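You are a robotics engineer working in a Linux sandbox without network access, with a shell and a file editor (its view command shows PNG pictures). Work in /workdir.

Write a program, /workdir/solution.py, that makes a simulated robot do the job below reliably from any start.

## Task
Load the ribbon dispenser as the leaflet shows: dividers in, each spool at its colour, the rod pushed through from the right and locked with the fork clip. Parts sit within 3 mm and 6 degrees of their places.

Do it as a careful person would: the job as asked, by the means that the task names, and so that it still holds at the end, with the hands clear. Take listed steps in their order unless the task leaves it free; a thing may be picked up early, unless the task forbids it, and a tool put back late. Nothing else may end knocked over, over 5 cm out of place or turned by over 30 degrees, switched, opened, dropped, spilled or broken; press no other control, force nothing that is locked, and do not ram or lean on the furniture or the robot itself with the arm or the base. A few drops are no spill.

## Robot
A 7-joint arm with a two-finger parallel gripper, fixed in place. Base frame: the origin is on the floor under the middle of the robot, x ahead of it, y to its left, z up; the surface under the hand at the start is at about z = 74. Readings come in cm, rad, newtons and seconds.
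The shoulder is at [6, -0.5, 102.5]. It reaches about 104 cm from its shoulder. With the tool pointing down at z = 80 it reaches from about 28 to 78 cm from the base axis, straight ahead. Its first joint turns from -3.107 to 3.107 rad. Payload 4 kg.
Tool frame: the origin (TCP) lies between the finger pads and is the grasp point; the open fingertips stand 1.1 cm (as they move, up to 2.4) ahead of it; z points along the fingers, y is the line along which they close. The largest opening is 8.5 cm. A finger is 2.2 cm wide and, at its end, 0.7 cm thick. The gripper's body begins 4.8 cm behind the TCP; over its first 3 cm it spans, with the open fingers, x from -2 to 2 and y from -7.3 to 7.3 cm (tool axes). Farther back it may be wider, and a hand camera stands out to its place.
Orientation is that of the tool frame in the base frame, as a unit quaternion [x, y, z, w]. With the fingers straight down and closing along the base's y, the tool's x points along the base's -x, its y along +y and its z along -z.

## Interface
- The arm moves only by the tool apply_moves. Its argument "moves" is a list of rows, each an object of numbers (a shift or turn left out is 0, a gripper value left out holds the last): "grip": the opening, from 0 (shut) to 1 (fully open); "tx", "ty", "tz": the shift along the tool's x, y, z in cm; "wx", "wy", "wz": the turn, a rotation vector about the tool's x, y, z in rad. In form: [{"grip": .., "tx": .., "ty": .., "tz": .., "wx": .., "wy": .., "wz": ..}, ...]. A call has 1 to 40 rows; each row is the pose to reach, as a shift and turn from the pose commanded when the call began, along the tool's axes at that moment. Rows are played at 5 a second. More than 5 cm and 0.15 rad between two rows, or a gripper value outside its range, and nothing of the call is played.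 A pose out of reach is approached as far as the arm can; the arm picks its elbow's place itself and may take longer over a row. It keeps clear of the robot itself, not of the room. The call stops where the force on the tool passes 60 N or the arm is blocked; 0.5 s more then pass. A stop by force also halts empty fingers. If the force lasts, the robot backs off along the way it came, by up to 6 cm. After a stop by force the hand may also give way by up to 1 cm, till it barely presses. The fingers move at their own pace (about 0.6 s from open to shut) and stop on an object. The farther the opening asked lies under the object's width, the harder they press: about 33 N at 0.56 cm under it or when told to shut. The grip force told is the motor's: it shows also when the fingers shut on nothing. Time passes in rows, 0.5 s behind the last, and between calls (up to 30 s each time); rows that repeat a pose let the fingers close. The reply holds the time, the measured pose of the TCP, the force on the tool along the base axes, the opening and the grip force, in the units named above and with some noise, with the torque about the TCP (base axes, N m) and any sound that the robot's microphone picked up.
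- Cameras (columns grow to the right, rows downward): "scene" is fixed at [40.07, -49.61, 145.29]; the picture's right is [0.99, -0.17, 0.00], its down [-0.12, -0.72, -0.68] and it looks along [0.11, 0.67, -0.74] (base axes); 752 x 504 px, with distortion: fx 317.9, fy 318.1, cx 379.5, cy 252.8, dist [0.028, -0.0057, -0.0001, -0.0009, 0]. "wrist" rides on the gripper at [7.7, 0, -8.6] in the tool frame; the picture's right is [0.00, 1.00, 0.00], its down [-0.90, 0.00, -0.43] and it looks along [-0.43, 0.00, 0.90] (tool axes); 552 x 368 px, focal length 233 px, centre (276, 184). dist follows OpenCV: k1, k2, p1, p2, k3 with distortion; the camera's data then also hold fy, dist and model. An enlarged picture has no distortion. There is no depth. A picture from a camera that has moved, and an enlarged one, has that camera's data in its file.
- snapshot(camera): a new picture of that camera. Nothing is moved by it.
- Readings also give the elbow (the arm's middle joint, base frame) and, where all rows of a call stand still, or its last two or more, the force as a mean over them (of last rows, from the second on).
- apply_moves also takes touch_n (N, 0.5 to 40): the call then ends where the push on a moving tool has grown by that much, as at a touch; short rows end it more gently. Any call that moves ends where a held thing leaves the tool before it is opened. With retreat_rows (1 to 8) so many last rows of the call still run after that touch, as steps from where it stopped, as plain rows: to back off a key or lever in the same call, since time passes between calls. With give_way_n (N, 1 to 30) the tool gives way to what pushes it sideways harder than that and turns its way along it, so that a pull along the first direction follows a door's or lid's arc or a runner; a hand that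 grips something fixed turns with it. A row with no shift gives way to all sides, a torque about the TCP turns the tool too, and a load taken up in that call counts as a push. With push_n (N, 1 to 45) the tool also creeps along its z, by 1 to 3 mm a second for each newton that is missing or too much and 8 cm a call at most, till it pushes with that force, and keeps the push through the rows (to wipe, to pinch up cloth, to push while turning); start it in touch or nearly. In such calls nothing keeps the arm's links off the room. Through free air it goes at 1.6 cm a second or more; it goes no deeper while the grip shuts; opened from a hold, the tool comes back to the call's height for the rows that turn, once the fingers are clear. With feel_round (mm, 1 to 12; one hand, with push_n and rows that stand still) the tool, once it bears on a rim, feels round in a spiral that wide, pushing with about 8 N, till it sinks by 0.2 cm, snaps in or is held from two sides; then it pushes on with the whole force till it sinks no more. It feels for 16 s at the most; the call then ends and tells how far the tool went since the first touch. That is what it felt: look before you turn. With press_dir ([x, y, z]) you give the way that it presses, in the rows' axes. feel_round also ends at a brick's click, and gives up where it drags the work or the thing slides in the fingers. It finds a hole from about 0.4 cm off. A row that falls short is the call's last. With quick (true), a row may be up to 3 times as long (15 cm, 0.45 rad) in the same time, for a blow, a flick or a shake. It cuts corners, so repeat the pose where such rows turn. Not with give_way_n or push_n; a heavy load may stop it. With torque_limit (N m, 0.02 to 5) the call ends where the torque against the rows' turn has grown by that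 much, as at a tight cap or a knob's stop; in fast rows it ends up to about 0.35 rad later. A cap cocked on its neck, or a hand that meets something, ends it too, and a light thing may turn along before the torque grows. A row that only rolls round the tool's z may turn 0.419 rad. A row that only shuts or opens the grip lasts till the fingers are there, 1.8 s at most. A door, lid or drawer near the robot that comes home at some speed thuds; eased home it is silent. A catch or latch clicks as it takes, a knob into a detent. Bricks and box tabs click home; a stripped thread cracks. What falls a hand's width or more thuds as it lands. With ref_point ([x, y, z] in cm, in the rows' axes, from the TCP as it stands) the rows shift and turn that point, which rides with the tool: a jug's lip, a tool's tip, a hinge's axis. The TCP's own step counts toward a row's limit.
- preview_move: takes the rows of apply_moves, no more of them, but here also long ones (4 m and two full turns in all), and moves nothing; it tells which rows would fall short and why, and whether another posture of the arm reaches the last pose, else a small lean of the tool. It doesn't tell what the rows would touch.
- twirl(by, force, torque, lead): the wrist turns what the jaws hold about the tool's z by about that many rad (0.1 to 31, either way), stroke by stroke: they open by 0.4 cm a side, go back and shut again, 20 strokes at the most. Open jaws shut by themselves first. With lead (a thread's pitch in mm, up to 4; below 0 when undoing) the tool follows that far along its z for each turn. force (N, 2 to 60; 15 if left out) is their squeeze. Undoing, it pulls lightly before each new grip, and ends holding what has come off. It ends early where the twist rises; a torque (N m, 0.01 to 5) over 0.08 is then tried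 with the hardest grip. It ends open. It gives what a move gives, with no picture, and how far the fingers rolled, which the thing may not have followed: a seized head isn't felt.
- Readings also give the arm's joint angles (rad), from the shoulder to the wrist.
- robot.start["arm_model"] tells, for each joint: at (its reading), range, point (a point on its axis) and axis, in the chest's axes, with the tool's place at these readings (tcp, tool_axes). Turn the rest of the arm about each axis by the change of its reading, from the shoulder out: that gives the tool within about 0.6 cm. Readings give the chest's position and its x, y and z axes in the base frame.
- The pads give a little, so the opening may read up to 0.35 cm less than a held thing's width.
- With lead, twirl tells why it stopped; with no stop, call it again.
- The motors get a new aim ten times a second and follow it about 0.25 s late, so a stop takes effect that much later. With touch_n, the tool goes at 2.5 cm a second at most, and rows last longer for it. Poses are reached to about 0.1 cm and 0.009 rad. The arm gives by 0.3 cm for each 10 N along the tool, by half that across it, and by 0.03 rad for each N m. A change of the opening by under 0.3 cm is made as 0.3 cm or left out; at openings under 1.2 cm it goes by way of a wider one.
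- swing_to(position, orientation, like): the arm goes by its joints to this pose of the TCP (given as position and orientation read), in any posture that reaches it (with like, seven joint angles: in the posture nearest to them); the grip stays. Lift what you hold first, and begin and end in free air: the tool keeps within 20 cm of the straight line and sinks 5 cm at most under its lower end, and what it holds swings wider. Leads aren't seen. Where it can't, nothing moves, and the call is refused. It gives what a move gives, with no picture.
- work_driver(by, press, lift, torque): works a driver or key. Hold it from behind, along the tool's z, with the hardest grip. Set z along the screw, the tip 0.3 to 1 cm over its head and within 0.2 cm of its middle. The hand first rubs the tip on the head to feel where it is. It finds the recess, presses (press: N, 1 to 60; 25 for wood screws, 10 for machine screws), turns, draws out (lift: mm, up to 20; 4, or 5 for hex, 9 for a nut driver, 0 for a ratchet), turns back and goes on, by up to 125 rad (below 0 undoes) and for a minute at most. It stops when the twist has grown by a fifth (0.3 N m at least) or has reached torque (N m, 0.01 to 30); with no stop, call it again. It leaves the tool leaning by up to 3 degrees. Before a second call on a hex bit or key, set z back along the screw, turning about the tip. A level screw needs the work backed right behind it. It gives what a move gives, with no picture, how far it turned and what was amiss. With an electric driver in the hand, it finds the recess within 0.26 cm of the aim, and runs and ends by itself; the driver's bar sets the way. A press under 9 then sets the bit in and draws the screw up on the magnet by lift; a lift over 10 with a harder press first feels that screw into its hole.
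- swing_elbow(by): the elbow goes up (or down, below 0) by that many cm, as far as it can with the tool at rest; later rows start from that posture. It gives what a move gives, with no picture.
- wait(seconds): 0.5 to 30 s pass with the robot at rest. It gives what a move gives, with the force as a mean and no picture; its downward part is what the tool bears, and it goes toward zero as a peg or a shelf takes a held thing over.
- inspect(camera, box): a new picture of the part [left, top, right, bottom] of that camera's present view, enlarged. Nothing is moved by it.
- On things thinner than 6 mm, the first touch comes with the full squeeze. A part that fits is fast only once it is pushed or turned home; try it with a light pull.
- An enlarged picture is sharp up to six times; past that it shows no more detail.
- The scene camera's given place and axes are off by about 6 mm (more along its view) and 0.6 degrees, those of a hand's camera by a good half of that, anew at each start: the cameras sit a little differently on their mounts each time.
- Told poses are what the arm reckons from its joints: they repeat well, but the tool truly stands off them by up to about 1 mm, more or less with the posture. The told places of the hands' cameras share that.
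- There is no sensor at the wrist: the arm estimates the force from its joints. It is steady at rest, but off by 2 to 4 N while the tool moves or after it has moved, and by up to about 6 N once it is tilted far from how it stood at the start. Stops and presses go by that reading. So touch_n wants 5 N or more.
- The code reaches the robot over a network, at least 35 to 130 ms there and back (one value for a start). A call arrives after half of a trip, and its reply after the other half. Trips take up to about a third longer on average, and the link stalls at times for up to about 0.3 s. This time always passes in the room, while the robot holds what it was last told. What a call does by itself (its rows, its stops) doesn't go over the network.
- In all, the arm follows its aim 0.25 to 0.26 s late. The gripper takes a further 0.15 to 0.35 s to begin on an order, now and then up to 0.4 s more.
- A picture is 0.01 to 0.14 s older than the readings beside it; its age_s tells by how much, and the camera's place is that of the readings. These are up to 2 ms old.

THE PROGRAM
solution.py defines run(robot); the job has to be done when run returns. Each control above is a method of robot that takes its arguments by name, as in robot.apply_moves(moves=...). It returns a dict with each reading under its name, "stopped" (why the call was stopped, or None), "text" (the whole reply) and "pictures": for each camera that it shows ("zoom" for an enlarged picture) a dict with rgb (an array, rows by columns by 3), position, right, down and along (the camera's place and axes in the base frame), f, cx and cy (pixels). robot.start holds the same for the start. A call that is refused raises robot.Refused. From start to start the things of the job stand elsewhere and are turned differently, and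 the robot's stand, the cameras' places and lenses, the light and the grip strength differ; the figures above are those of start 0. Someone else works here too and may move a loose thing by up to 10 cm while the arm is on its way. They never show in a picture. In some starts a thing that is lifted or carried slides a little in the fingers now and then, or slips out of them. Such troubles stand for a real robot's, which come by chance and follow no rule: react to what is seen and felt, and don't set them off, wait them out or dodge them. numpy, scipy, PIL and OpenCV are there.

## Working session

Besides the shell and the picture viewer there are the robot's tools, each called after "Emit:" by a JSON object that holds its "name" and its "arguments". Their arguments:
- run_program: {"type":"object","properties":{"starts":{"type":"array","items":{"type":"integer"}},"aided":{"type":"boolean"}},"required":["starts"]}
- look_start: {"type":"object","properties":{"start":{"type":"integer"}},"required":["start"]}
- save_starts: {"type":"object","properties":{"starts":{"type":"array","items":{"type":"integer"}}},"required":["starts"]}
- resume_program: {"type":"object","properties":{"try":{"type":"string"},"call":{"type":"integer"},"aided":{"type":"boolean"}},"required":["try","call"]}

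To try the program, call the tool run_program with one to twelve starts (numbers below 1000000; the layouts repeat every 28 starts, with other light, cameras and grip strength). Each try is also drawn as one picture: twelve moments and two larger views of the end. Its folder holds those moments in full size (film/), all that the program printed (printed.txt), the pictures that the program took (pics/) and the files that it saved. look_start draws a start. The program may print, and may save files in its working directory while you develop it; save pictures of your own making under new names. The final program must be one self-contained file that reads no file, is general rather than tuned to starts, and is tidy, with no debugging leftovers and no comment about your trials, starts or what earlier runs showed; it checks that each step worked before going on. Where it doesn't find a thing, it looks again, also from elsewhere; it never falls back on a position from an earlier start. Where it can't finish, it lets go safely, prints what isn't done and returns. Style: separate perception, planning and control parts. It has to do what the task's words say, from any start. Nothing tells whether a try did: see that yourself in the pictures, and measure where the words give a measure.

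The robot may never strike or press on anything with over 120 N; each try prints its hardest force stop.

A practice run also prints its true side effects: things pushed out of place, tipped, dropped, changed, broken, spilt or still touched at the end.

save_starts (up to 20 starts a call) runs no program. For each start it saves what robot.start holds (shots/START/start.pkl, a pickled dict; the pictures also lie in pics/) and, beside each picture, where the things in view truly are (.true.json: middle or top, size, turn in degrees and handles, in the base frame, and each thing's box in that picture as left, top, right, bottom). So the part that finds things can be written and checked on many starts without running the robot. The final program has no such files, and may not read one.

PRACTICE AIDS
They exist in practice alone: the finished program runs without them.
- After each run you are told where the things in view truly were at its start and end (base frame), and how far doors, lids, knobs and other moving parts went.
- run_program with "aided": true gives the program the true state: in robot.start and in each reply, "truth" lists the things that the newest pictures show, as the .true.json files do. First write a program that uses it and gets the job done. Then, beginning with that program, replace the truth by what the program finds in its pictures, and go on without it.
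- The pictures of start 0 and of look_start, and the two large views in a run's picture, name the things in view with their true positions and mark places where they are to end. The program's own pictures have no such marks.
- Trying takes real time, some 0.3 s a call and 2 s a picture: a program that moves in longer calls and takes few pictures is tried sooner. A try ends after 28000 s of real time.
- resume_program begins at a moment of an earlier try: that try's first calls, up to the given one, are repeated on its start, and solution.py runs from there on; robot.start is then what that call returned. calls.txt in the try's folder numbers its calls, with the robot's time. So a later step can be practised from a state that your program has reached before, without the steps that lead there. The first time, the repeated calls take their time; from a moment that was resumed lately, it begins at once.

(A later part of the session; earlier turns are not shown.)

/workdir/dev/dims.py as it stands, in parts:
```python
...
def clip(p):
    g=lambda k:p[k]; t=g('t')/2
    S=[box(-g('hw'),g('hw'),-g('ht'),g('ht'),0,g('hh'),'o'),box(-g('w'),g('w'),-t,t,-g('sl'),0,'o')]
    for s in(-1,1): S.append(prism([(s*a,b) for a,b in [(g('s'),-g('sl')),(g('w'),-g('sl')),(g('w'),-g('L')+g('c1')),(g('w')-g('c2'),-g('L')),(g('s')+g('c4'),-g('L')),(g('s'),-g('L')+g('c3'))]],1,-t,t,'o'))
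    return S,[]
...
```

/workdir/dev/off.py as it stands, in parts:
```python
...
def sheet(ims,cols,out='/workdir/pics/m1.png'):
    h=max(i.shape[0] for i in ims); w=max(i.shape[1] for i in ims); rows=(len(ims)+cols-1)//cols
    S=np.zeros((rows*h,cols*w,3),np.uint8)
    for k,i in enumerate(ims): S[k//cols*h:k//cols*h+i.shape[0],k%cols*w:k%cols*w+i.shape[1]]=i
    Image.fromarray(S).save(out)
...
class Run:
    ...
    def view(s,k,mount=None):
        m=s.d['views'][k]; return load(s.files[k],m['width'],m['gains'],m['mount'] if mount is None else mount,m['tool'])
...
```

View /workdir/runs/024_start33/film.png

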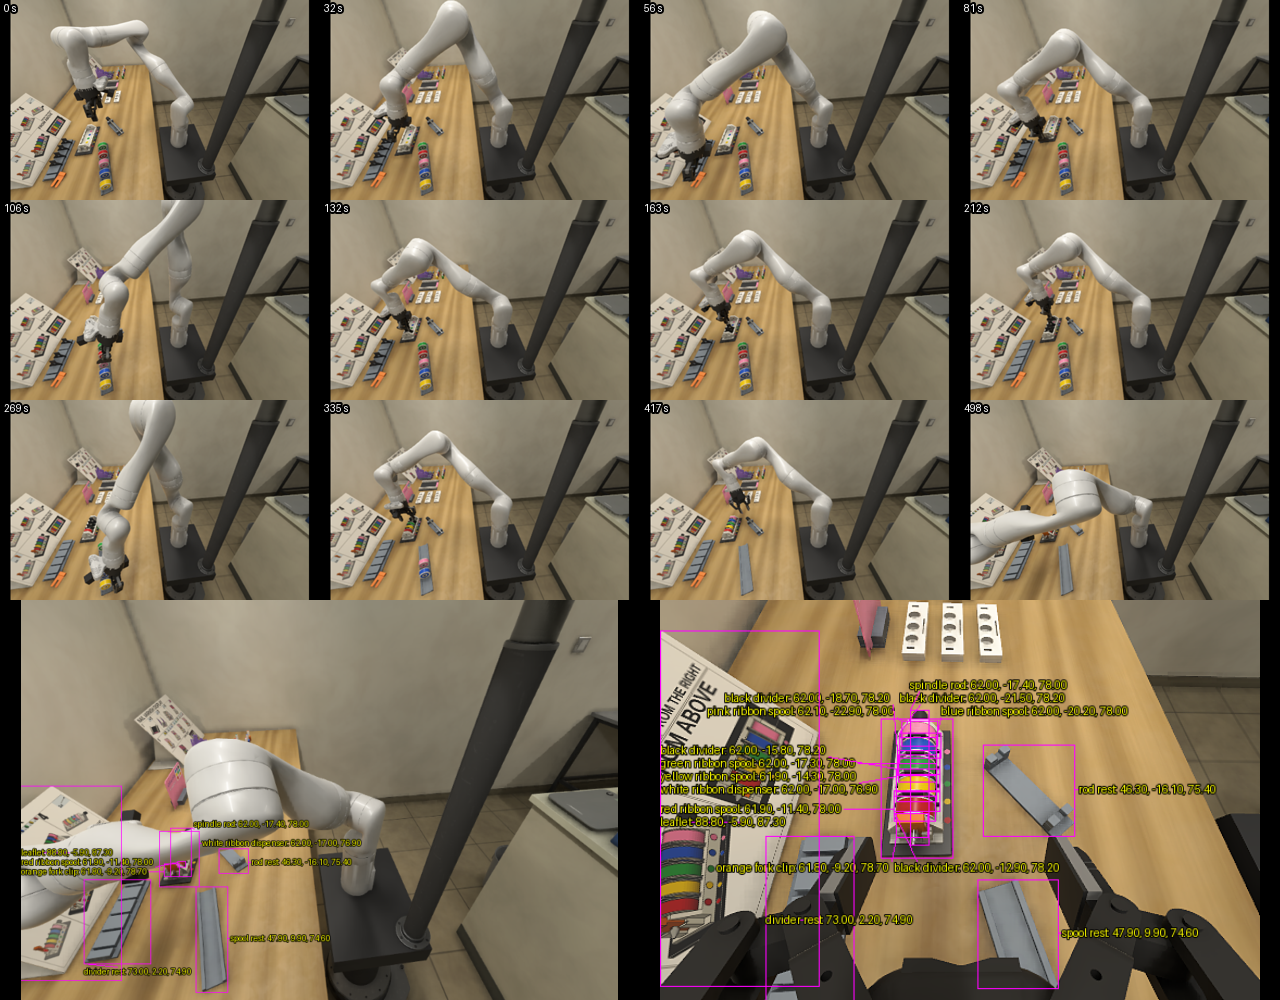

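```bash
cd /workdir && python3 - <<'EOF'
import re,collections,glob,json
own=('ribbon','divider','clip','rod','rest','leaflet')
L=[]
for l in open('all.txt'):
    if l[0]!=' ': L.append([l.strip()]); continue
    m=re.match(r'\s*(.*?) (\[.*?\]) (\[.*?\]) (\S+) (\S+)',l); L[-1].append((m[1],eval(m[2]),eval(m[3])))
for k,items in enumerate(L):
    d=[p for n,p,s in items[1:] if 'dispenser' in n][0]; lf=[p for n,p,s in items[1:] if 'leaflet' in n]
    print(k,d[:2],lf and lf[0][:2],[(n[:14],p,s) for n,p,s in items[1:] if not any(o in n for o in own)][:5])
EOF
```

```text
0 [65.8, -8.4] [] []
1 [61.6, -5.9] [] []
2 [66.2, -7.5] [] []
3 [59.9, -4.8] [] []
4 [59.8, -17.5] [] []
5 [61.6, -8.4] [] []
6 [62.6, 1.5] [] []
7 [66.8, -1.9] [] [('white shelf ba', [54.8, -48.8, 74.8], [17.2, 4.3, 1.6])]
8 [66.5, 2.3] [] []
9 [61.4, -7.3] [] []
10 [60.9, -8.4] [] [('white shelf ba', [49.8, -53.8, 74.8], [17.2, 4.3, 1.6])]
11 [60.5, -10.2] [] []
12 [60.4, -14.4] [] []
13 [60.6, 1.9] [88.7, 2.2] []
14 [63.2, -9.2] [] []
15 [60.1, 4.6] [] []
16 [61.5, -4.1] [] [('blue sweet rol', [40.8, 57.0, 77.8], [2.1, 2.1, 7.6]), ('pink sweet rol', [49.8, 57.0, 77.8], [2.1, 2.1, 7.6]), ('yellow sweet r', [40.8, 63.0, 77.8], [2.1, 2.1, 7.6])]
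17 [60.0, 13.2] [] [('white shelf ba', [49.8, -33.8, 74.8], [17.2, 4.3, 1.6])]
18 [59.2, 23.1] [] []
19 [61.8, 3.7] [] []
20 [64.4, -8.9] [] []
21 [61.6, -6.4] [] [('white shelf ba', [49.8, -53.8, 74.8], [17.2, 4.3, 1.6])]
22 [62.4, -17.3] [] [('white shelf ba', [49.8, -63.8, 74.8], [17.2, 4.3, 1.6]), ('white shelf ba', [57.3, -63.8, 74.8], [17.2, 4.3, 1.6])]
23 [62.9, 16.7] [] []
24 [61.4, -2.4] [] []
25 [59.5, 12.8] [] []
26 [62.4, 10.1] [] []
27 [64.9, 5.2] [] []
```

```bash
cd /workdir && ls runs/024_start33/film runs/024_start33/pics | head -40; python3 - <<'EOF'
exec(open('/workdir/dev/off.py').read())
R=Run('024_start33')
ims=[(np.clip(R.view(k).image*255,0,255)).astype(np.uint8) for k in (0,1,23,24)]
R=Run('024_start62')
ims+=[(np.clip(R.view(k).image*255,0,255)).astype(np.uint8) for k in (0,1)]
sheet(ims,2)
EOF
```

```text
runs/024_start33/film:
00_0s.png
01_32s.png
02_56s.png
03_81s.png
04_106s.png
05_132s.png
06_163s.png
07_212s.png
08_269s.png
09_335s.png
10_417s.png
11_498s.png

runs/024_start33/pics:
000_scene.json
000_scene.png
000_wrist.json
000_wrist.png
004_wrist.json
004_wrist.png
006_wrist.json
006_wrist.png
009_zoom.json
009_zoom.png
011_zoom.json
011_zoom.png
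014_zoom.json
014_zoom.png
016_zoom.json
016_zoom.png
018_zoom.json
018_zoom.png
021_zoom.json
021_zoom.png
024_zoom.json
024_zoom.png
026_zoom.json
026_zoom.png
029_zoom.json
```

View /workdir/pics/m1.png

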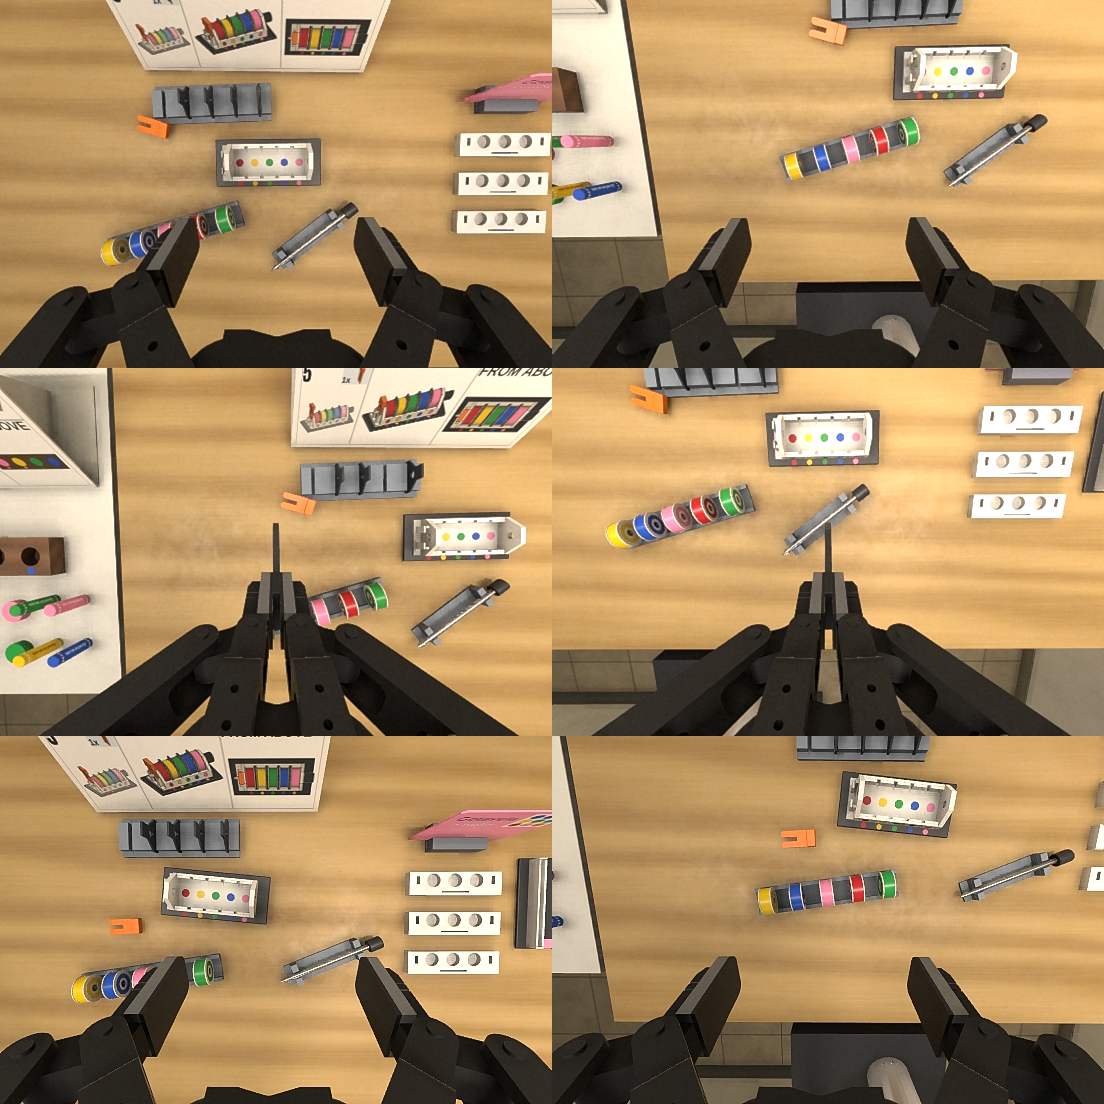

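Emit:
{"name": "run_program", "arguments": {"starts": [63,64,66,67,68,69,70,71,72,75,76,82]}}

```text
start 63: the program ran to its end; ended at 483 s after 295 calls; force stops 0; side effects: none; picture: runs/025_start63/film.png
truly, at the start (base frame, cm): white ribbon dispenser middle [66.8, -1.9, 76.9], turned -97.0 degrees; red ribbon spool middle [52.0, 4.5, 77.1], turned 179.0 degrees; yellow ribbon spool middle [52.4, 20.7, 77.1], turned 179.0 degrees; green ribbon spool middle [51.9, -0.9, 77.1], turned 179.0 degrees; blue ribbon spool middle [52.2, 15.3, 77.1], turned 179.0 degrees; pink ribbon spool middle [52.1, 9.9, 77.1], turned 179.0 degrees; black divider middle [78.6, 7.5, 77.3], turned -90.0 degrees; black divider middle [78.6, 3.0, 77.3], turned -90.0 degrees; black divider middle [78.6, -1.5, 77.3], turned -90.0 degrees; black divider middle [78.6, -6.0, 77.3], turned -90.0 degrees; orange fork clip middle [65.3, 15.3, 74.5], turned -24.0 degrees; spindle rod middle [49.1, -15.5, 76.5], turned 7.0 degrees; spool rest middle [52.1, 9.9, 74.6], turned -91.0 degrees; rod rest middle [49.1, -14.4, 75.4], turned -83.0 degrees
truly, at the end (base frame, cm): white ribbon dispenser middle [66.8, -1.9, 76.9], turned -97.0 degrees; red ribbon spool middle [67.4, 3.6, 78.0], turned 173.0 degrees; yellow ribbon spool middle [67.1, 0.8, 78.0], turned 173.0 degrees; green ribbon spool middle [66.8, -2.1, 78.0], turned 173.0 degrees; blue ribbon spool middle [66.4, -5.0, 78.0], turned 173.0 degrees; pink ribbon spool middle [66.1, -7.7, 78.0], turned 173.0 degrees; black divider middle [66.6, -3.6, 78.2], turned -97.0 degrees; black divider middle [66.3, -6.4, 78.2], turned -97.0 degrees; black divider middle [66.9, -0.7, 78.2], turned -97.0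 degrees; black divider middle [67.3, 2.2, 78.2], turned -97.0 degrees; orange fork clip middle [67.7, 5.8, 78.7], turned -97.0 degrees; spindle rod middle [66.7, -2.3, 78.0], turned -7.0 degrees; spool rest middle [52.1, 9.9, 74.6], turned -91.0 degrees; divider rest middle [78.6, 3.0, 74.9], turned -90.0 degrees; leaflet middle [93.7, -0.5, 87.3], turned -91.0 degrees; rod rest middle [49.0, -14.4, 75.4], turned -83.0 degrees
The dispenser is loaded and locked.

start 64: the program ran to its end; ended at 730 s after 440 calls; force stops 0; side effects: none; picture: runs/025_start64/film.png
truly, at the start (base frame, cm): white ribbon dispenser middle [66.5, 2.3, 76.9], turned -97.0 degrees; red ribbon spool middle [44.7, 6.8, 77.1], turned 148.0 degrees; yellow ribbon spool middle [53.4, 20.5, 77.1], turned 148.0 degrees; green ribbon spool middle [41.8, 2.2, 77.1], turned 148.0 degrees; blue ribbon spool middle [50.5, 15.9, 77.1], turned 148.0 degrees; pink ribbon spool middle [47.6, 11.3, 77.1], turned 148.0 degrees; black divider middle [78.3, 8.6, 77.3], turned -86.0 degrees; black divider middle [78.6, 4.1, 77.3], turned -86.0 degrees; black divider middle [78.9, -0.4, 77.3], turned -86.0 degrees; black divider middle [79.2, -4.9, 77.3], turned -86.0 degrees; orange fork clip middle [62.6, 19.1, 74.5], turned -85.0 degrees; spindle rod middle [48.9, -12.8, 76.5], turned -30.0 degrees; spool rest middle [47.6, 11.3, 74.6], turned -122.0 degrees; rod rest middle [49.5, -11.9, 75.4], turned -120.0 degrees; divider rest middle [78.6, 4.1, 74.9], turned -86.0 degrees
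truly, at the end (base frame, cm): white ribbon dispenser middle [66.5, 2.3, 76.9], turned -97.0 degrees; red ribbon spool middle [67.2, 7.9, 78.0], turned -7.0 degrees; yellow ribbon spool middle [66.9, 5.1, 78.0], turned 173.0 degrees; green ribbon spool middle [66.5, 2.2, 78.0], turned 173.0 degrees; blue ribbon spool middle [66.2, -0.6, 78.0], turned 173.0 degrees; pink ribbon spool middle [65.8, -3.4, 78.0], turned 173.0 degrees; black divider middle [66.0, -2.1, 78.2], turned -97.0 degrees; black divider middle [66.4, 0.7, 78.2], turned -97.0 degrees; black divider middle [67.1, 6.4, 78.2], turned -97.0 degrees; black divider middle [66.7, 3.5, 78.2], turned -97.0 degrees; orange fork clip middle [67.6, 10.0, 78.7], turned 83.0 degrees; spindle rod middle [66.5, 1.9, 78.0], turned -7.0 degrees; divider rest middle [78.6, 4.1, 74.9], turned -86.0 degrees; leaflet middle [94.1, -4.9, 87.3], turned -90.0 degrees; spool rest middle [47.6, 11.3, 74.6], turned -122.0 degrees; rod rest middle [49.5, -11.9, 75.4], turned -120.0 degrees
divider is not in its seat. | The dispenser is loaded and locked.

start 66: the program ran to its end; ended at 563 s after 356 calls; force stops 0; side effects: none; picture: runs/025_start66/film.png
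truly, at the start (base frame, cm): white ribbon dispenser middle [60.9, -8.4, 76.9], turned -91.0 degrees; red ribbon spool middle [48.4, -4.8, 77.1], turned 175.0 degrees; yellow ribbon spool middle [49.9, 11.3, 77.1], turned 175.0 degrees; green ribbon spool middle [47.9, -10.2, 77.1], turned 175.0 degrees; blue ribbon spool middle [49.4, 5.9, 77.1], turned 175.0 degrees; pink ribbon spool middle [48.9, 0.5, 77.1], turned 175.0 degrees; black divider middle [71.7, -4.9, 77.3], turned -92.0 degrees; black divider middle [71.5, -9.4, 77.3], turned -92.0 degrees; black divider middle [71.3, -13.9, 77.3], turned -92.0 degrees; black divider middle [71.1, -18.4, 77.3], turned -92.0 degrees; orange fork clip middle [65.2, 14.9, 74.5], turned -8.0 degrees; spindle rod middle [44.5, -24.7, 76.5], turned 26.0 degrees; rod rest middle [44.0, -23.7, 75.4], turned -64.0 degrees; white shelf bar middle [49.8, -53.8, 74.8], turned -90.0 degrees; white shelf bar middle [57.3, -53.8, 74.8], turned -90.0 degrees
truly, at the end (base frame, cm): white ribbon dispenser middle [60.9, -8.4, 76.9], turned -91.0 degrees; red ribbon spool middle [61.0, -2.9, 78.0], turned 179.0 degrees; yellow ribbon spool middle [60.9, -5.8, 78.0], turned -2.0 degrees; green ribbon spool middle [60.8, -8.6, 78.0], turned -2.0 degrees; blue ribbon spool middle [60.8, -11.6, 78.0], turned -2.0 degrees; pink ribbon spool middle [60.8, -14.4, 78.0], turned -1.0 degrees; black divider middle [61.0, -7.2, 78.2], turned -91.0 degrees; black divider middle [60.9, -10.1, 78.2], turned -91.0 degrees; black divider middle [61.0, -4.4, 78.2], turned -91.0 degrees; black divider middle [60.8, -12.9, 78.2], turned -91.0 degrees; orange fork clip middle [61.1, -0.6, 78.7], turned -91.0 degrees; spindle rod middle [60.9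, -8.9, 78.0], turned -1.0 degrees; divider rest middle [71.5, -9.4, 74.9], turned -92.0 degrees; spool rest middle [48.9, 0.5, 74.6], turned -95.0 degrees; leaflet middle [88.7, -6.6, 87.3], turned -89.0 degrees; rod rest middle [44.0, -23.7, 75.4], turned -64.0 degrees
clip is not where it should be. | The dispenser is loaded and locked.

start 67: the program ran to its end; ended at 497 s after 296 calls; force stops 0; side effects: none; picture: runs/025_start67/film.png
truly, at the start (base frame, cm): white ribbon dispenser middle [60.5, -10.2, 76.9], turned -88.0 degrees; red ribbon spool middle [42.8, -17.5, 77.1], turned 180.0 degrees; yellow ribbon spool middle [42.9, -1.3, 77.1], turned 180.0 degrees; green ribbon spool middle [42.8, -22.9, 77.1], turned 180.0 degrees; blue ribbon spool middle [42.9, -6.7, 77.1], turned 180.0 degrees; pink ribbon spool middle [42.8, -12.1, 77.1], turned 180.0 degrees; black divider middle [73.6, -2.5, 77.3], turned -90.0 degrees; black divider middle [73.6, -7.0, 77.3], turned -90.0 degrees; black divider middle [73.6, -11.5, 77.3], turned -90.0 degrees; black divider middle [73.6, -16.0, 77.3], turned -90.0 degrees; orange fork clip middle [62.0, 6.5, 74.5], turned -112.0 degrees; spindle rod middle [56.5, -34.8, 76.5], turned -28.0 degrees; spool rest middle [42.8, -12.1, 74.6], turned -90.0 degrees; rod rest middle [57.1, -33.9, 75.4], turned -118.0 degrees
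truly, at the end (base frame, cm): white ribbon dispenser middle [60.4, -10.1, 76.9], turned -88.0 degrees; red ribbon spool middle [60.4, -4.5, 78.0], turned -178.0 degrees; yellow ribbon spool middle [60.5, -7.3, 78.0], turned 2.0 degrees; green ribbon spool middle [60.6, -10.2, 78.0], turned 2.0 degrees; blue ribbon spool middle [60.6, -13.0, 78.0], turned 2.0 degrees; pink ribbon spool middle [60.7, -16.1, 78.0], turned -178.0 degrees; black divider middle [60.5, -11.7, 78.2], turned -88.0 degrees; black divider middle [60.6, -14.6, 78.2], turned -89.0 degrees; black divider middle [60.4, -8.9, 78.2], turned -88.0 degrees; black divider middle [60.4, -6.0, 78.2], turned -88.0 degrees; orange fork clip middle [60.3, -2.4, 78.7], turned -88.0 degrees; spindle rod middle [60.5, -10.6, 78.0], turned 2.0 degrees; spool rest middle [42.8, -12.1, 74.6], turned -90.0 degrees; divider rest middle [73.6, -6.7, 74.9], turned -91.0 degrees; leaflet middle [88.2, -12.0, 87.3], turned -90.0 degrees; rod rest middle [57.0, -33.8, 75.4], turned -118.0 degrees
The dispenser is loaded and locked.

start 68: the program ran to its end; ended at 503 s after 312 calls; force stops 0; side effects: none; picture: runs/025_start68/film.png
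truly, at the start (base frame, cm): white ribbon dispenser middle [60.4, -14.4, 76.9], turned 91.0 degrees; red ribbon spool middle [48.1, -15.3, 77.1], turned 172.0 degrees; yellow ribbon spool middle [50.3, 0.8, 77.1], turned 172.0 degrees; green ribbon spool middle [47.4, -20.6, 77.1], turned 172.0 degrees; blue ribbon spool middle [49.6, -4.6, 77.1], turned 172.0 degrees; pink ribbon spool middle [48.8, -9.9, 77.1], turned 172.0 degrees; black divider middle [72.5, -8.5, 77.3], turned -86.0 degrees; black divider middle [72.8, -13.0, 77.3], turned -86.0 degrees; black divider middle [73.1, -17.5, 77.3], turned -86.0 degrees; black divider middle [73.4, -22.0, 77.3], turned -86.0 degrees; orange fork clip middle [69.2, 10.2, 74.5], turned -62.0 degrees; spindle rod middle [46.9, -36.7, 76.5], turned -27.0 degrees; spool rest middle [48.8, -9.9, 74.6], turned -98.0 degrees; divider rest middle [72.8, -13.0, 74.9], turned -86.0 degrees; leaflet middle [88.2, -17.0, 87.3], turned -90.0 degrees; rod rest middle [47.5, -35.8, 75.4], turned -117.0 degrees
truly, at the end (base frame, cm): white ribbon dispenser middle [60.4, -14.4, 76.9], turned 91.0 degrees; red ribbon spool middle [60.6, -19.9, 78.0], turned 1.0 degrees; yellow ribbon spool middle [60.5, -17.1, 78.0], turned -179.0 degrees; green ribbon spool middle [60.4, -14.3, 78.0], turned 2.0 degrees; blue ribbon spool middle [60.4, -11.4, 78.0], turned -179.0 degrees; pink ribbon spool middle [60.3, -8.4, 78.0], turned -179.0 degrees; black divider middle [60.4, -15.6, 78.2], turned -89.0 degrees; black divider middle [60.4, -12.7, 78.2], turned -89.0 degrees; black divider middle [60.5, -18.4, 78.2], turned -89.0 degrees; black divider middle [60.3, -9.9, 78.2], turned -89.0 degrees; orange fork clip middle [60.6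, -22.1, 78.7], turned 91.0 degrees; spindle rod middle [60.3, -13.9, 78.0], turned -179.0 degrees; spool rest middle [48.8, -9.9, 74.6], turned -98.0 degrees; divider rest middle [72.8, -13.0, 74.9], turned -86.0 degrees; rod rest middle [47.4, -35.7, 75.4], turned -117.0 degrees; leaflet middle [88.2, -17.0, 87.3], turned -90.0 degrees
The dispenser is loaded and locked.

start 69: the program ran to its end; ended at 465 s after 277 calls; force stops 0; side effects: none; picture: runs/025_start69/film.png
truly, at the start (base frame, cm): white ribbon dispenser middle [60.6, 1.9, 76.9], turned -92.0 degrees; red ribbon spool middle [48.4, 11.4, 77.1], turned -178.0 degrees; yellow ribbon spool middle [47.7, 27.5, 77.1], turned -178.0 degrees; green ribbon spool middle [48.6, 6.0, 77.1], turned -178.0 degrees; blue ribbon spool middle [47.9, 22.1, 77.1], turned -178.0 degrees; pink ribbon spool middle [48.2, 16.7, 77.1], turned -178.0 degrees; black divider middle [72.0, 12.9, 77.3], turned -91.0 degrees; black divider middle [71.9, 8.4, 77.3], turned -91.0 degrees; black divider middle [71.8, 3.9, 77.3], turned -91.0 degrees; black divider middle [71.7, -0.6, 77.3], turned -91.0 degrees; orange fork clip middle [72.4, 27.7, 74.5], turned -155.0 degrees; spindle rod middle [48.6, -11.0, 76.5], turned -5.0 degrees; rod rest middle [48.8, -9.9, 75.4], turned -95.0 degrees; spool rest middle [48.2, 16.7, 74.6], turned -88.0 degrees
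truly, at the end (base frame, cm): white ribbon dispenser middle [60.5, 1.9, 76.9], turned -92.0 degrees; red ribbon spool middle [60.7, 7.5, 78.0], turned -2.0 degrees; yellow ribbon spool middle [60.6, 4.7, 78.0], turned 178.0 degrees; green ribbon spool middle [60.5, 1.8, 78.0], turned -2.0 degrees; blue ribbon spool middle [60.5, -1.1, 78.0], turned 178.0 degrees; pink ribbon spool middle [60.4, -4.1, 78.0], turned 178.0 degrees; black divider middle [60.7, 6.0, 78.2], turned -92.0 degrees; black divider middle [60.6, 3.1, 78.2], turned -92.0 degrees; black divider middle [60.5, 0.3, 78.2], turned -92.0 degrees; black divider middle [60.4, -2.6, 78.2], turned -92.0 degrees; orange fork clip middle [60.8, 9.8, 78.7], turned -92.0 degrees; spindle rod middle [60.5, 1.5, 78.0], turned -2.0 degrees; spool rest middle [48.2, 16.7, 74.6], turned -88.0 degrees; divider rest middle [71.9, 8.3, 74.9], turned -91.0 degrees; rod rest middle [48.8, -9.9, 75.4], turned -95.0 degrees; leaflet middle [88.7, 2.2, 87.3], turned -91.0 degrees
The dispenser is loaded and locked.

start 70: the program ran to its end; ended at 456 s after 277 calls; force stops 0; side effects: none; picture: runs/025_start70/film.png
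truly, at the start (base frame, cm): white ribbon dispenser middle [63.2, -9.2, 76.9], turned -90.0 degrees; red ribbon spool middle [47.6, -10.4, 77.1], turned 161.0 degrees; yellow ribbon spool middle [52.8, 5.0, 77.1], turned 161.0 degrees; green ribbon spool middle [45.9, -15.5, 77.1], turned 161.0 degrees; blue ribbon spool middle [51.1, -0.1, 77.1], turned 161.0 degrees; pink ribbon spool middle [49.3, -5.2, 77.1], turned 161.0 degrees; black divider middle [73.5, -3.7, 77.3], turned -90.0 degrees; black divider middle [73.5, -8.2, 77.3], turned -90.0 degrees; black divider middle [73.5, -12.7, 77.3], turned -90.0 degrees; black divider middle [73.5, -17.2, 77.3], turned -90.0 degrees; orange fork clip middle [69.6, 10.3, 74.5], turned -159.0 degrees; spindle rod middle [58.5, -32.3, 76.5], turned -29.0 degrees; spool rest middle [49.3, -5.2, 74.6], turned -109.0 degrees
truly, at the end (base frame, cm): white ribbon dispenser middle [63.1, -9.2, 76.9], turned -90.0 degrees; red ribbon spool middle [63.1, -3.7, 78.0], turned 0.0 degrees; yellow ribbon spool middle [63.1, -6.5, 78.0], turned 180.0 degrees; green ribbon spool middle [63.1, -9.4, 78.0], turned 180.0 degrees; blue ribbon spool middle [63.1, -12.3, 78.0], turned -180.0 degrees; pink ribbon spool middle [63.1, -15.2, 78.0], turned 0.0 degrees; black divider middle [63.2, -13.7, 78.2], turned -90.0 degrees; black divider middle [63.1, -10.8, 78.2], turned -90.0 degrees; black divider middle [63.1, -8.0, 78.2], turned -90.0 degrees; black divider middle [63.1, -5.1, 78.2], turned -90.0 degrees; orange fork clip middle [63.1, -1.5, 78.7], turned -90.0 degrees; spindle rod middle [63.2, -9.6, 78.0], turned 0.0 degrees; spool rest middle [49.3, -5.2, 74.6], turned -109.0 degrees; divider rest middle [73.5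, -8.2, 74.9], turned -90.0 degrees; leaflet middle [88.2, -12.0, 87.3], turned -90.0 degrees; rod rest middle [59.1, -31.3, 75.4], turned -119.0 degrees
The dispenser is loaded and locked.

start 71: the program ran to its end; ended at 442 s after 277 calls; force stops 0; side effects: none; picture: runs/025_start71/film.png
truly, at the start (base frame, cm): white ribbon dispenser middle [60.1, 4.6, 76.9], turned -85.0 degrees; red ribbon spool middle [43.6, 5.2, 77.1], turned 173.0 degrees; yellow ribbon spool middle [45.5, 21.3, 77.1], turned 173.0 degrees; green ribbon spool middle [43.0, -0.1, 77.1], turned 173.0 degrees; blue ribbon spool middle [44.8, 16.0, 77.1], turned 173.0 degrees; pink ribbon spool middle [44.2, 10.6, 77.1], turned 173.0 degrees; black divider middle [71.1, 10.3, 77.3], turned -90.0 degrees; black divider middle [71.1, 5.8, 77.3], turned -90.0 degrees; black divider middle [71.1, 1.3, 77.3], turned -90.0 degrees; black divider middle [71.1, -3.2, 77.3], turned -90.0 degrees; orange fork clip middle [57.7, 20.3, 74.5], turned -23.0 degrees; spindle rod middle [52.4, -21.1, 76.5], turned -14.0 degrees; spool rest middle [44.2, 10.6, 74.6], turned -97.0 degrees; divider rest middle [71.1, 5.8, 74.9], turned -90.0 degrees
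truly, at the end (base frame, cm): white ribbon dispenser middle [60.1, 4.7, 76.9], turned -85.0 degrees; red ribbon spool middle [59.6, 10.2, 78.0], turned -174.0 degrees; yellow ribbon spool middle [59.9, 7.3, 78.0], turned -174.0 degrees; green ribbon spool middle [60.2, 4.4, 78.0], turned -174.0 degrees; blue ribbon spool middle [60.5, 1.6, 78.0], turned -175.0 degrees; pink ribbon spool middle [60.7, -1.2, 78.0], turned -175.0 degrees; black divider middle [59.7, 8.7, 78.2], turned -85.0 degrees; black divider middle [60.1, 5.8, 78.2], turned -85.0 degrees; black divider middle [60.3, 3.0, 78.2], turned -85.0 degrees; black divider middle [60.6, 0.2, 78.2], turned -85.0 degrees; orange fork clip middle [59.4, 12.4, 78.7], turned -85.0 degrees; spindle rod middle [60.2, 4.2, 78.0], turned 5.0 degrees; spool rest middle [44.2, 10.6, 74.6], turned -97.0 degrees; divider rest middle [71.1, 5.8, 74.9], turned -90.0 degrees; leaflet middle [88.2, 3.0, 87.3], turned -90.0 degrees; rod rest middle [52.6, -20.0, 75.4], turned -104.0 degrees
The dispenser is loaded and locked.

start 72: the program ran to its end; ended at 435 s after 277 calls; force stops 0; side effects: none; picture: runs/025_start72/film.png
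truly, at the start (base frame, cm): white ribbon dispenser middle [61.5, -4.1, 76.9], turned -95.0 degrees; red ribbon spool middle [45.5, 0.4, 77.1], turned -177.0 degrees; yellow ribbon spool middle [44.6, 16.6, 77.1], turned -177.0 degrees; green ribbon spool middle [45.8, -5.0, 77.1], turned -177.0 degrees; blue ribbon spool middle [44.9, 11.2, 77.1], turned -177.0 degrees; pink ribbon spool middle [45.2, 5.8, 77.1], turned -177.0 degrees; black divider middle [73.6, 2.5, 77.3], turned -90.0 degrees; black divider middle [73.6, -2.0, 77.3], turned -90.0 degrees; black divider middle [73.6, -6.5, 77.3], turned -90.0 degrees; black divider middle [73.6, -11.0, 77.3], turned -90.0 degrees; orange fork clip middle [57.4, 16.1, 74.5], turned 48.0 degrees; spindle rod middle [50.4, -30.2, 76.5], turned 25.0 degrees; spool rest middle [45.2, 5.8, 74.6], turned -87.0 degrees; divider rest middle [73.6, -2.0, 74.9], turned -90.0 degrees
truly, at the end (base frame, cm): white ribbon dispenser middle [61.5, -4.1, 76.9], turned -95.0 degrees; red ribbon spool middle [62.0, 1.3, 78.0], turned 174.0 degrees; yellow ribbon spool middle [61.7, -1.5, 78.0], turned 175.0 degrees; green ribbon spool middle [61.5, -4.2, 78.0], turned 175.0 degrees; blue ribbon spool middle [61.1, -7.2, 78.0], turned -5.0 degrees; pink ribbon spool middle [61.0, -9.9, 78.0], turned 175.0 degrees; black divider middle [61.9, -0.1, 78.2], turned -95.0 degrees; black divider middle [61.3, -5.8, 78.2], turned -95.0 degrees; black divider middle [61.6, -2.9, 78.2], turned -95.0 degrees; black divider middle [61.1, -8.6, 78.2], turned -95.0 degrees; orange fork clip middle [62.3, 3.5, 78.7], turned -95.0 degrees; spindle rod middle [61.5, -4.6, 78.0], turned -5.0 degrees; spool rest middle [45.2, 5.8, 74.6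], turned -87.0 degrees; divider rest middle [73.6, -2.0, 74.9], turned -90.0 degrees; leaflet middle [88.6, -7.1, 87.3], turned -90.0 degrees; rod rest middle [50.0, -29.2, 75.4], turned -66.0 degrees
The dispenser is loaded and locked.

start 75: the program ran to its end; ended at 515 s after 312 calls; force stops 0; side effects: none; picture: runs/025_start75/film.png
truly, at the start (base frame, cm): white ribbon dispenser middle [61.8, 3.7, 76.9], turned -96.0 degrees; red ribbon spool middle [42.5, 3.4, 77.1], turned 166.0 degrees; yellow ribbon spool middle [46.3, 19.1, 77.1], turned 166.0 degrees; green ribbon spool middle [41.2, -1.8, 77.1], turned 166.0 degrees; blue ribbon spool middle [45.0, 13.9, 77.1], turned 166.0 degrees; pink ribbon spool middle [43.7, 8.7, 77.1], turned 166.0 degrees; black divider middle [73.6, 7.5, 77.3], turned -90.0 degrees; black divider middle [73.6, 3.0, 77.3], turned -90.0 degrees; black divider middle [73.6, -1.5, 77.3], turned -90.0 degrees; black divider middle [73.6, -6.0, 77.3], turned -90.0 degrees; orange fork clip middle [68.0, 20.3, 74.5], turned 170.0 degrees; spindle rod middle [58.9, -21.0, 76.5], turned 14.0 degrees; spool rest middle [43.7, 8.7, 74.6], turned -104.0 degrees; rod rest middle [58.6, -20.0, 75.4], turned -76.0 degrees
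truly, at the end (base frame, cm): white ribbon dispenser middle [61.8, 3.7, 76.9], turned -96.0 degrees; red ribbon spool middle [62.3, 9.2, 78.0], turned -6.0 degrees; yellow ribbon spool middle [62.1, 6.2, 78.0], turned 175.0 degrees; green ribbon spool middle [61.8, 3.5, 78.0], turned -6.0 degrees; blue ribbon spool middle [61.5, 0.7, 78.0], turned -6.0 degrees; pink ribbon spool middle [61.2, -2.1, 78.0], turned -6.0 degrees; black divider middle [62.1, 7.7, 78.2], turned -96.0 degrees; black divider middle [61.9, 4.9, 78.2], turned -96.0 degrees; black divider middle [61.4, -0.8, 78.2], turned -96.0 degrees; black divider middle [61.6, 2.1, 78.2], turned -96.0 degrees; orange fork clip middle [62.6, 11.4, 78.7], turned -96.0 degrees; spindle rod middle [61.8, 3.3, 78.0], turned 174.0 degrees; divider rest middle [73.6, 3.0, 74.9], turned -90.0 degrees; spool rest middle [43.7, 8.7, 74.6], turned -104.0 degrees; leaflet middle [88.2, -2.0, 87.3], turned -90.0 degrees; rod rest middle [58.6, -20.0, 75.4], turned -76.0 degrees
part slipped out of the fingers. | The dispenser is loaded and locked.

start 76: the program ran to its end; ended at 690 s after 429 calls; force stops 0; side effects: none; picture: runs/025_start76/film.png
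truly, at the start (base frame, cm): white ribbon dispenser middle [64.4, -8.9, 76.9], turned -89.0 degrees; red ribbon spool middle [51.8, -7.2, 77.1], turned -164.0 degrees; yellow ribbon spool middle [47.4, 8.4, 77.1], turned -164.0 degrees; green ribbon spool middle [53.2, -12.4, 77.1], turned -164.0 degrees; blue ribbon spool middle [48.9, 3.2, 77.1], turned -164.0 degrees; pink ribbon spool middle [50.3, -2.0, 77.1], turned -164.0 degrees; black divider middle [76.0, -5.0, 77.3], turned -92.0 degrees; black divider middle [75.8, -9.5, 77.3], turned -92.0 degrees; black divider middle [75.6, -14.0, 77.3], turned -92.0 degrees; black divider middle [75.5, -18.5, 77.3], turned -92.0 degrees; orange fork clip middle [72.8, 4.3, 74.7], turned -104.0 degrees; spindle rod middle [63.9, -31.8, 76.5], turned -35.0 degrees; spool rest middle [50.3, -2.0, 74.6], turned -74.0 degrees
truly, at the end (base frame, cm): white ribbon dispenser middle [64.3, -8.8, 76.9], turned -90.0 degrees; red ribbon spool middle [64.3, -3.2, 78.0], turned -180.0 degrees; yellow ribbon spool middle [64.3, -6.0, 78.0], turned -180.0 degrees; green ribbon spool middle [64.3, -9.0, 78.0], turned -179.0 degrees; blue ribbon spool middle [64.4, -11.7, 78.0], turned -180.0 degrees; pink ribbon spool middle [64.4, -14.6, 78.0], turned -180.0 degrees; black divider middle [64.4, -7.6, 78.2], turned -90.0 degrees; black divider middle [64.4, -10.4, 78.2], turned -90.0 degrees; black divider middle [64.4, -13.3, 78.2], turned -90.0 degrees; black divider middle [64.4, -4.7, 78.2], turned -90.0 degrees; orange fork clip middle [64.4, -1.1, 78.7], turned -90.0 degrees; spindle rod middle [64.4, -9.2, 78.0], turned 0.0 degrees; divider rest middle [75.8, -9.5, 74.9], turned -92.0 degrees; spool rest middle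 [50.3, -2.0, 74.6], turned -74.0 degrees; leaflet middle [93.2, -12.0, 87.3], turned -90.0 degrees; rod rest middle [64.5, -30.9, 75.4], turned -125.0 degrees
divider is not where it should be. | The dispenser is loaded and locked.

start 82: the program ran to its end; ended at 457 s after 277 calls; force stops 0; side effects: none; picture: runs/025_start82/film.png
truly, at the start (base frame, cm): white ribbon dispenser middle [62.4, 10.2, 76.9], turned -85.0 degrees; red ribbon spool middle [44.8, 7.4, 77.1], turned -173.0 degrees; yellow ribbon spool middle [42.7, 23.5, 77.1], turned -173.0 degrees; green ribbon spool middle [45.5, 2.0, 77.1], turned -173.0 degrees; blue ribbon spool middle [43.4, 18.1, 77.1], turned -173.0 degrees; pink ribbon spool middle [44.1, 12.8, 77.1], turned -173.0 degrees; black divider middle [73.6, 12.5, 77.3], turned -90.0 degrees; black divider middle [73.6, 8.0, 77.3], turned -90.0 degrees; black divider middle [73.6, 3.5, 77.3], turned -90.0 degrees; black divider middle [73.6, -1.0, 77.3], turned -90.0 degrees; orange fork clip middle [72.8, 21.6, 75.4], turned -30.0 degrees; spindle rod middle [53.1, -13.8, 76.5], turned -16.0 degrees; white shelf bar middle [49.8, -43.8, 74.8], turned -90.0 degrees; white shelf bar middle [57.3, -43.8, 74.8], turned -90.0 degrees; rod rest middle [53.4, -12.7, 75.4], turned -106.0 degrees; white shelf bar middle [64.8, -43.8, 74.8], turned -90.0 degrees
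truly, at the end (base frame, cm): white ribbon dispenser middle [62.4, 10.2, 76.9], turned -85.0 degrees; red ribbon spool middle [61.9, 15.7, 78.0], turned 5.0 degrees; yellow ribbon spool middle [62.2, 12.8, 78.0], turned -175.0 degrees; green ribbon spool middle [62.4, 10.0, 78.0], turned -175.0 degrees; blue ribbon spool middle [62.7, 7.2, 78.0], turned 5.0 degrees; pink ribbon spool middle [62.8, 4.3, 78.0], turned 5.0 degrees; black divider middle [62.8, 5.7, 78.2], turned -85.0 degrees; black divider middle [62.6, 8.5, 78.2], turned -85.0 degrees; black divider middle [62.1, 14.2, 78.2], turned -85.0 degrees; black divider middle [62.3, 11.4, 78.2], turned -85.0 degrees; orange fork clip middle [61.8, 17.9, 78.7], turned -85.0 degrees; spindle rod middle [62.4, 9.7, 78.0], turned 5.0 degrees; spool rest middle [44.1, 12.8, 74.6], turned -83.0 degrees; divider rest middle [73.6, 8.0, 74.9], turned -90.0 degrees; leaflet middle [88.6, 4.3, 87.3], turned -90.0 degrees; rod rest middle [53.4, -12.7, 75.4], turned -106.0 degrees
The dispenser is loaded and locked.
```

```bash
cd /workdir && for s in 64 66 76 75; do echo "== $s"; grep -n "SETBACK\|SOUND\|^pick\|^put\|^let_go\|^take_stock\|^review\|^press\|^draw\|plan " runs/025_start$s/log.txt | cut -c1-110 | awk -F: '{print}' | grep -B7 -A9 SETBACK; done
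```

```text
== 64
73:   plan w0.4 o1.7 c0.2 tool [78.39 4.13 79.96  lean 8 cost 0.4 cpu 0.0
77:put @95 t165 divider
81:let_go @101 t177 lean 8 left [-0.00 -0.00 -0.06 | -0.1 -0.1 -0.1]
85:pick @105 t181 divider
88:   plan w0.4 o1.7 c0.2 tool [78.09 8.63 79.89  lean 8 cost 0.4 cpu 0.0
93:put @116 t196 divider
97:let_go @122 t206 lean 2 left [-0.06 0.00 0.95 | 0.3 -0.2 0.1]
101:SETBACK @126 the divider is not in its seat
102:take_stock @127 t212 
130:pick @155 t257 divider
133:   plan w0.4 o1.7 c0.2 tool [66.85 -2.28 81.47 lean 9 cost 0.4 cpu 0.1
137:put @165 t270 divider
141:let_go @171 t282 lean 9 left [-0.00 0.04 -0.04 | 0.0 0.1 -0.1]
145:review @175 t286 
152:pick @179 t290 red spool
155:   plan w4.9 o6.8 c0.0 tool [44.69 6.75 78.63  lean 0 cost 0.9 cpu 0.4
159:put @190 t308 red spool
== 66
213:let_go @266 t436 lean 12 left [-0.04 -0.10 0.06 | -0.3 -0.2 0.1]
216:pick @270 t440 clip
219:   plan w2.9 o4.4 c0.0 tool [52.77 20.58 76.64 lean 40 cost 3.3 cpu 0.5
223:put @281 t461 clip
227:put @290 t474 clip
231:put @299 t485 clip
235:let_go @307 t495 lean 40 left [0.00 0.25 1.89 | 0.2 0.2 -0.0]
239:SETBACK @311 the clip is not where it should be
240:take_stock @312 t500 
254:pick @332 t529 clip
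257:   plan w2.9 o4.4 c0.5 tool [61.10 0.19 82.30  lean 21 cost 1.5 cpu 0.6
261:put @342 t545 clip
265:let_go @350 t556 lean 55 left [0.00 -0.06 0.09 | -0.0 0.0 -0.3]
== 76
84:put @102 t162 divider
96:put @122 t194 divider
107:let_go @141 t227 lean 6 left [-0.48 -0.04 0.32 | 0.0 0.4 -0.1]
111:pick @145 t231 divider
114:   plan w0.4 o1.7 c0.2 tool [75.66 -9.58 79.93 lean 8 cost 0.3 cpu 0.0
119:put @156 t244 divider
130:let_go @175 t276 lean 1 left [-0.23 -0.06 1.09 | -0.3 -0.3 0.3]
134:SETBACK @179 the divider is not where it should be
135:take_stock @180 t282 
159:pick @204 t318 divider
162:   plan w0.4 o1.7 c0.2 tool [65.01 -10.62 81.4 lean 9 cost 0.3 cpu 0.0
166:put @214 t332 divider
170:let_go @220 t343 lean 8 left [-0.02 0.02 -0.06 | -0.4 0.1 0.1]
174:pick @224 t347 divider
177:   plan w0.4 o1.7 c0.2 tool [75.51 -14.08 79.9 lean 8 cost 0.4 cpu 0.0
181:put @235 t360 divider
185:let_go @241 t372 lean 8 left [-0.03 0.01 -0.03 | 0.0 0.2 0.1]
== 75
1:take_stock @1 t1 
36:pick @31 t62 divider
39:   plan w0.4 o1.7 c0.0 tool [73.54 7.52 79.87  lean 0 cost 0.1 cpu 0.0
43:put @41 t76 divider
47:let_go @47 t86 lean 1 left [-0.12 0.01 0.41 | 0.1 0.2 0.1]
51:pick @51 t90 divider
54:   plan w0.4 o1.7 c0.0 tool [73.53 3.04 79.95  lean 0 cost 0.3 cpu 0.0
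57:SETBACK @61 the part slipped out of the fingers
58:take_stock @62 t104 
83:pick @86 t143 divider
86:   plan w0.4 o1.7 c0.2 tool [73.54 3.06 79.93  lean 8 cost 0.3 cpu 0.1
90:put @97 t158 divider
94:let_go @103 t169 lean 8 left [-0.02 0.00 0.01 | -0.1 0.1 -0.2]
98:pick @107 t173 divider
101:   plan w0.4 o1.7 c0.0 tool [73.55 -5.94 79.97 lean 0 cost 0.1 cpu 0.0
105:put @118 t186 divider
109:let_go @124 t198 lean 0 left [-0.01 -0.01 -0.05 | 0.4 0.1 0.1]
```

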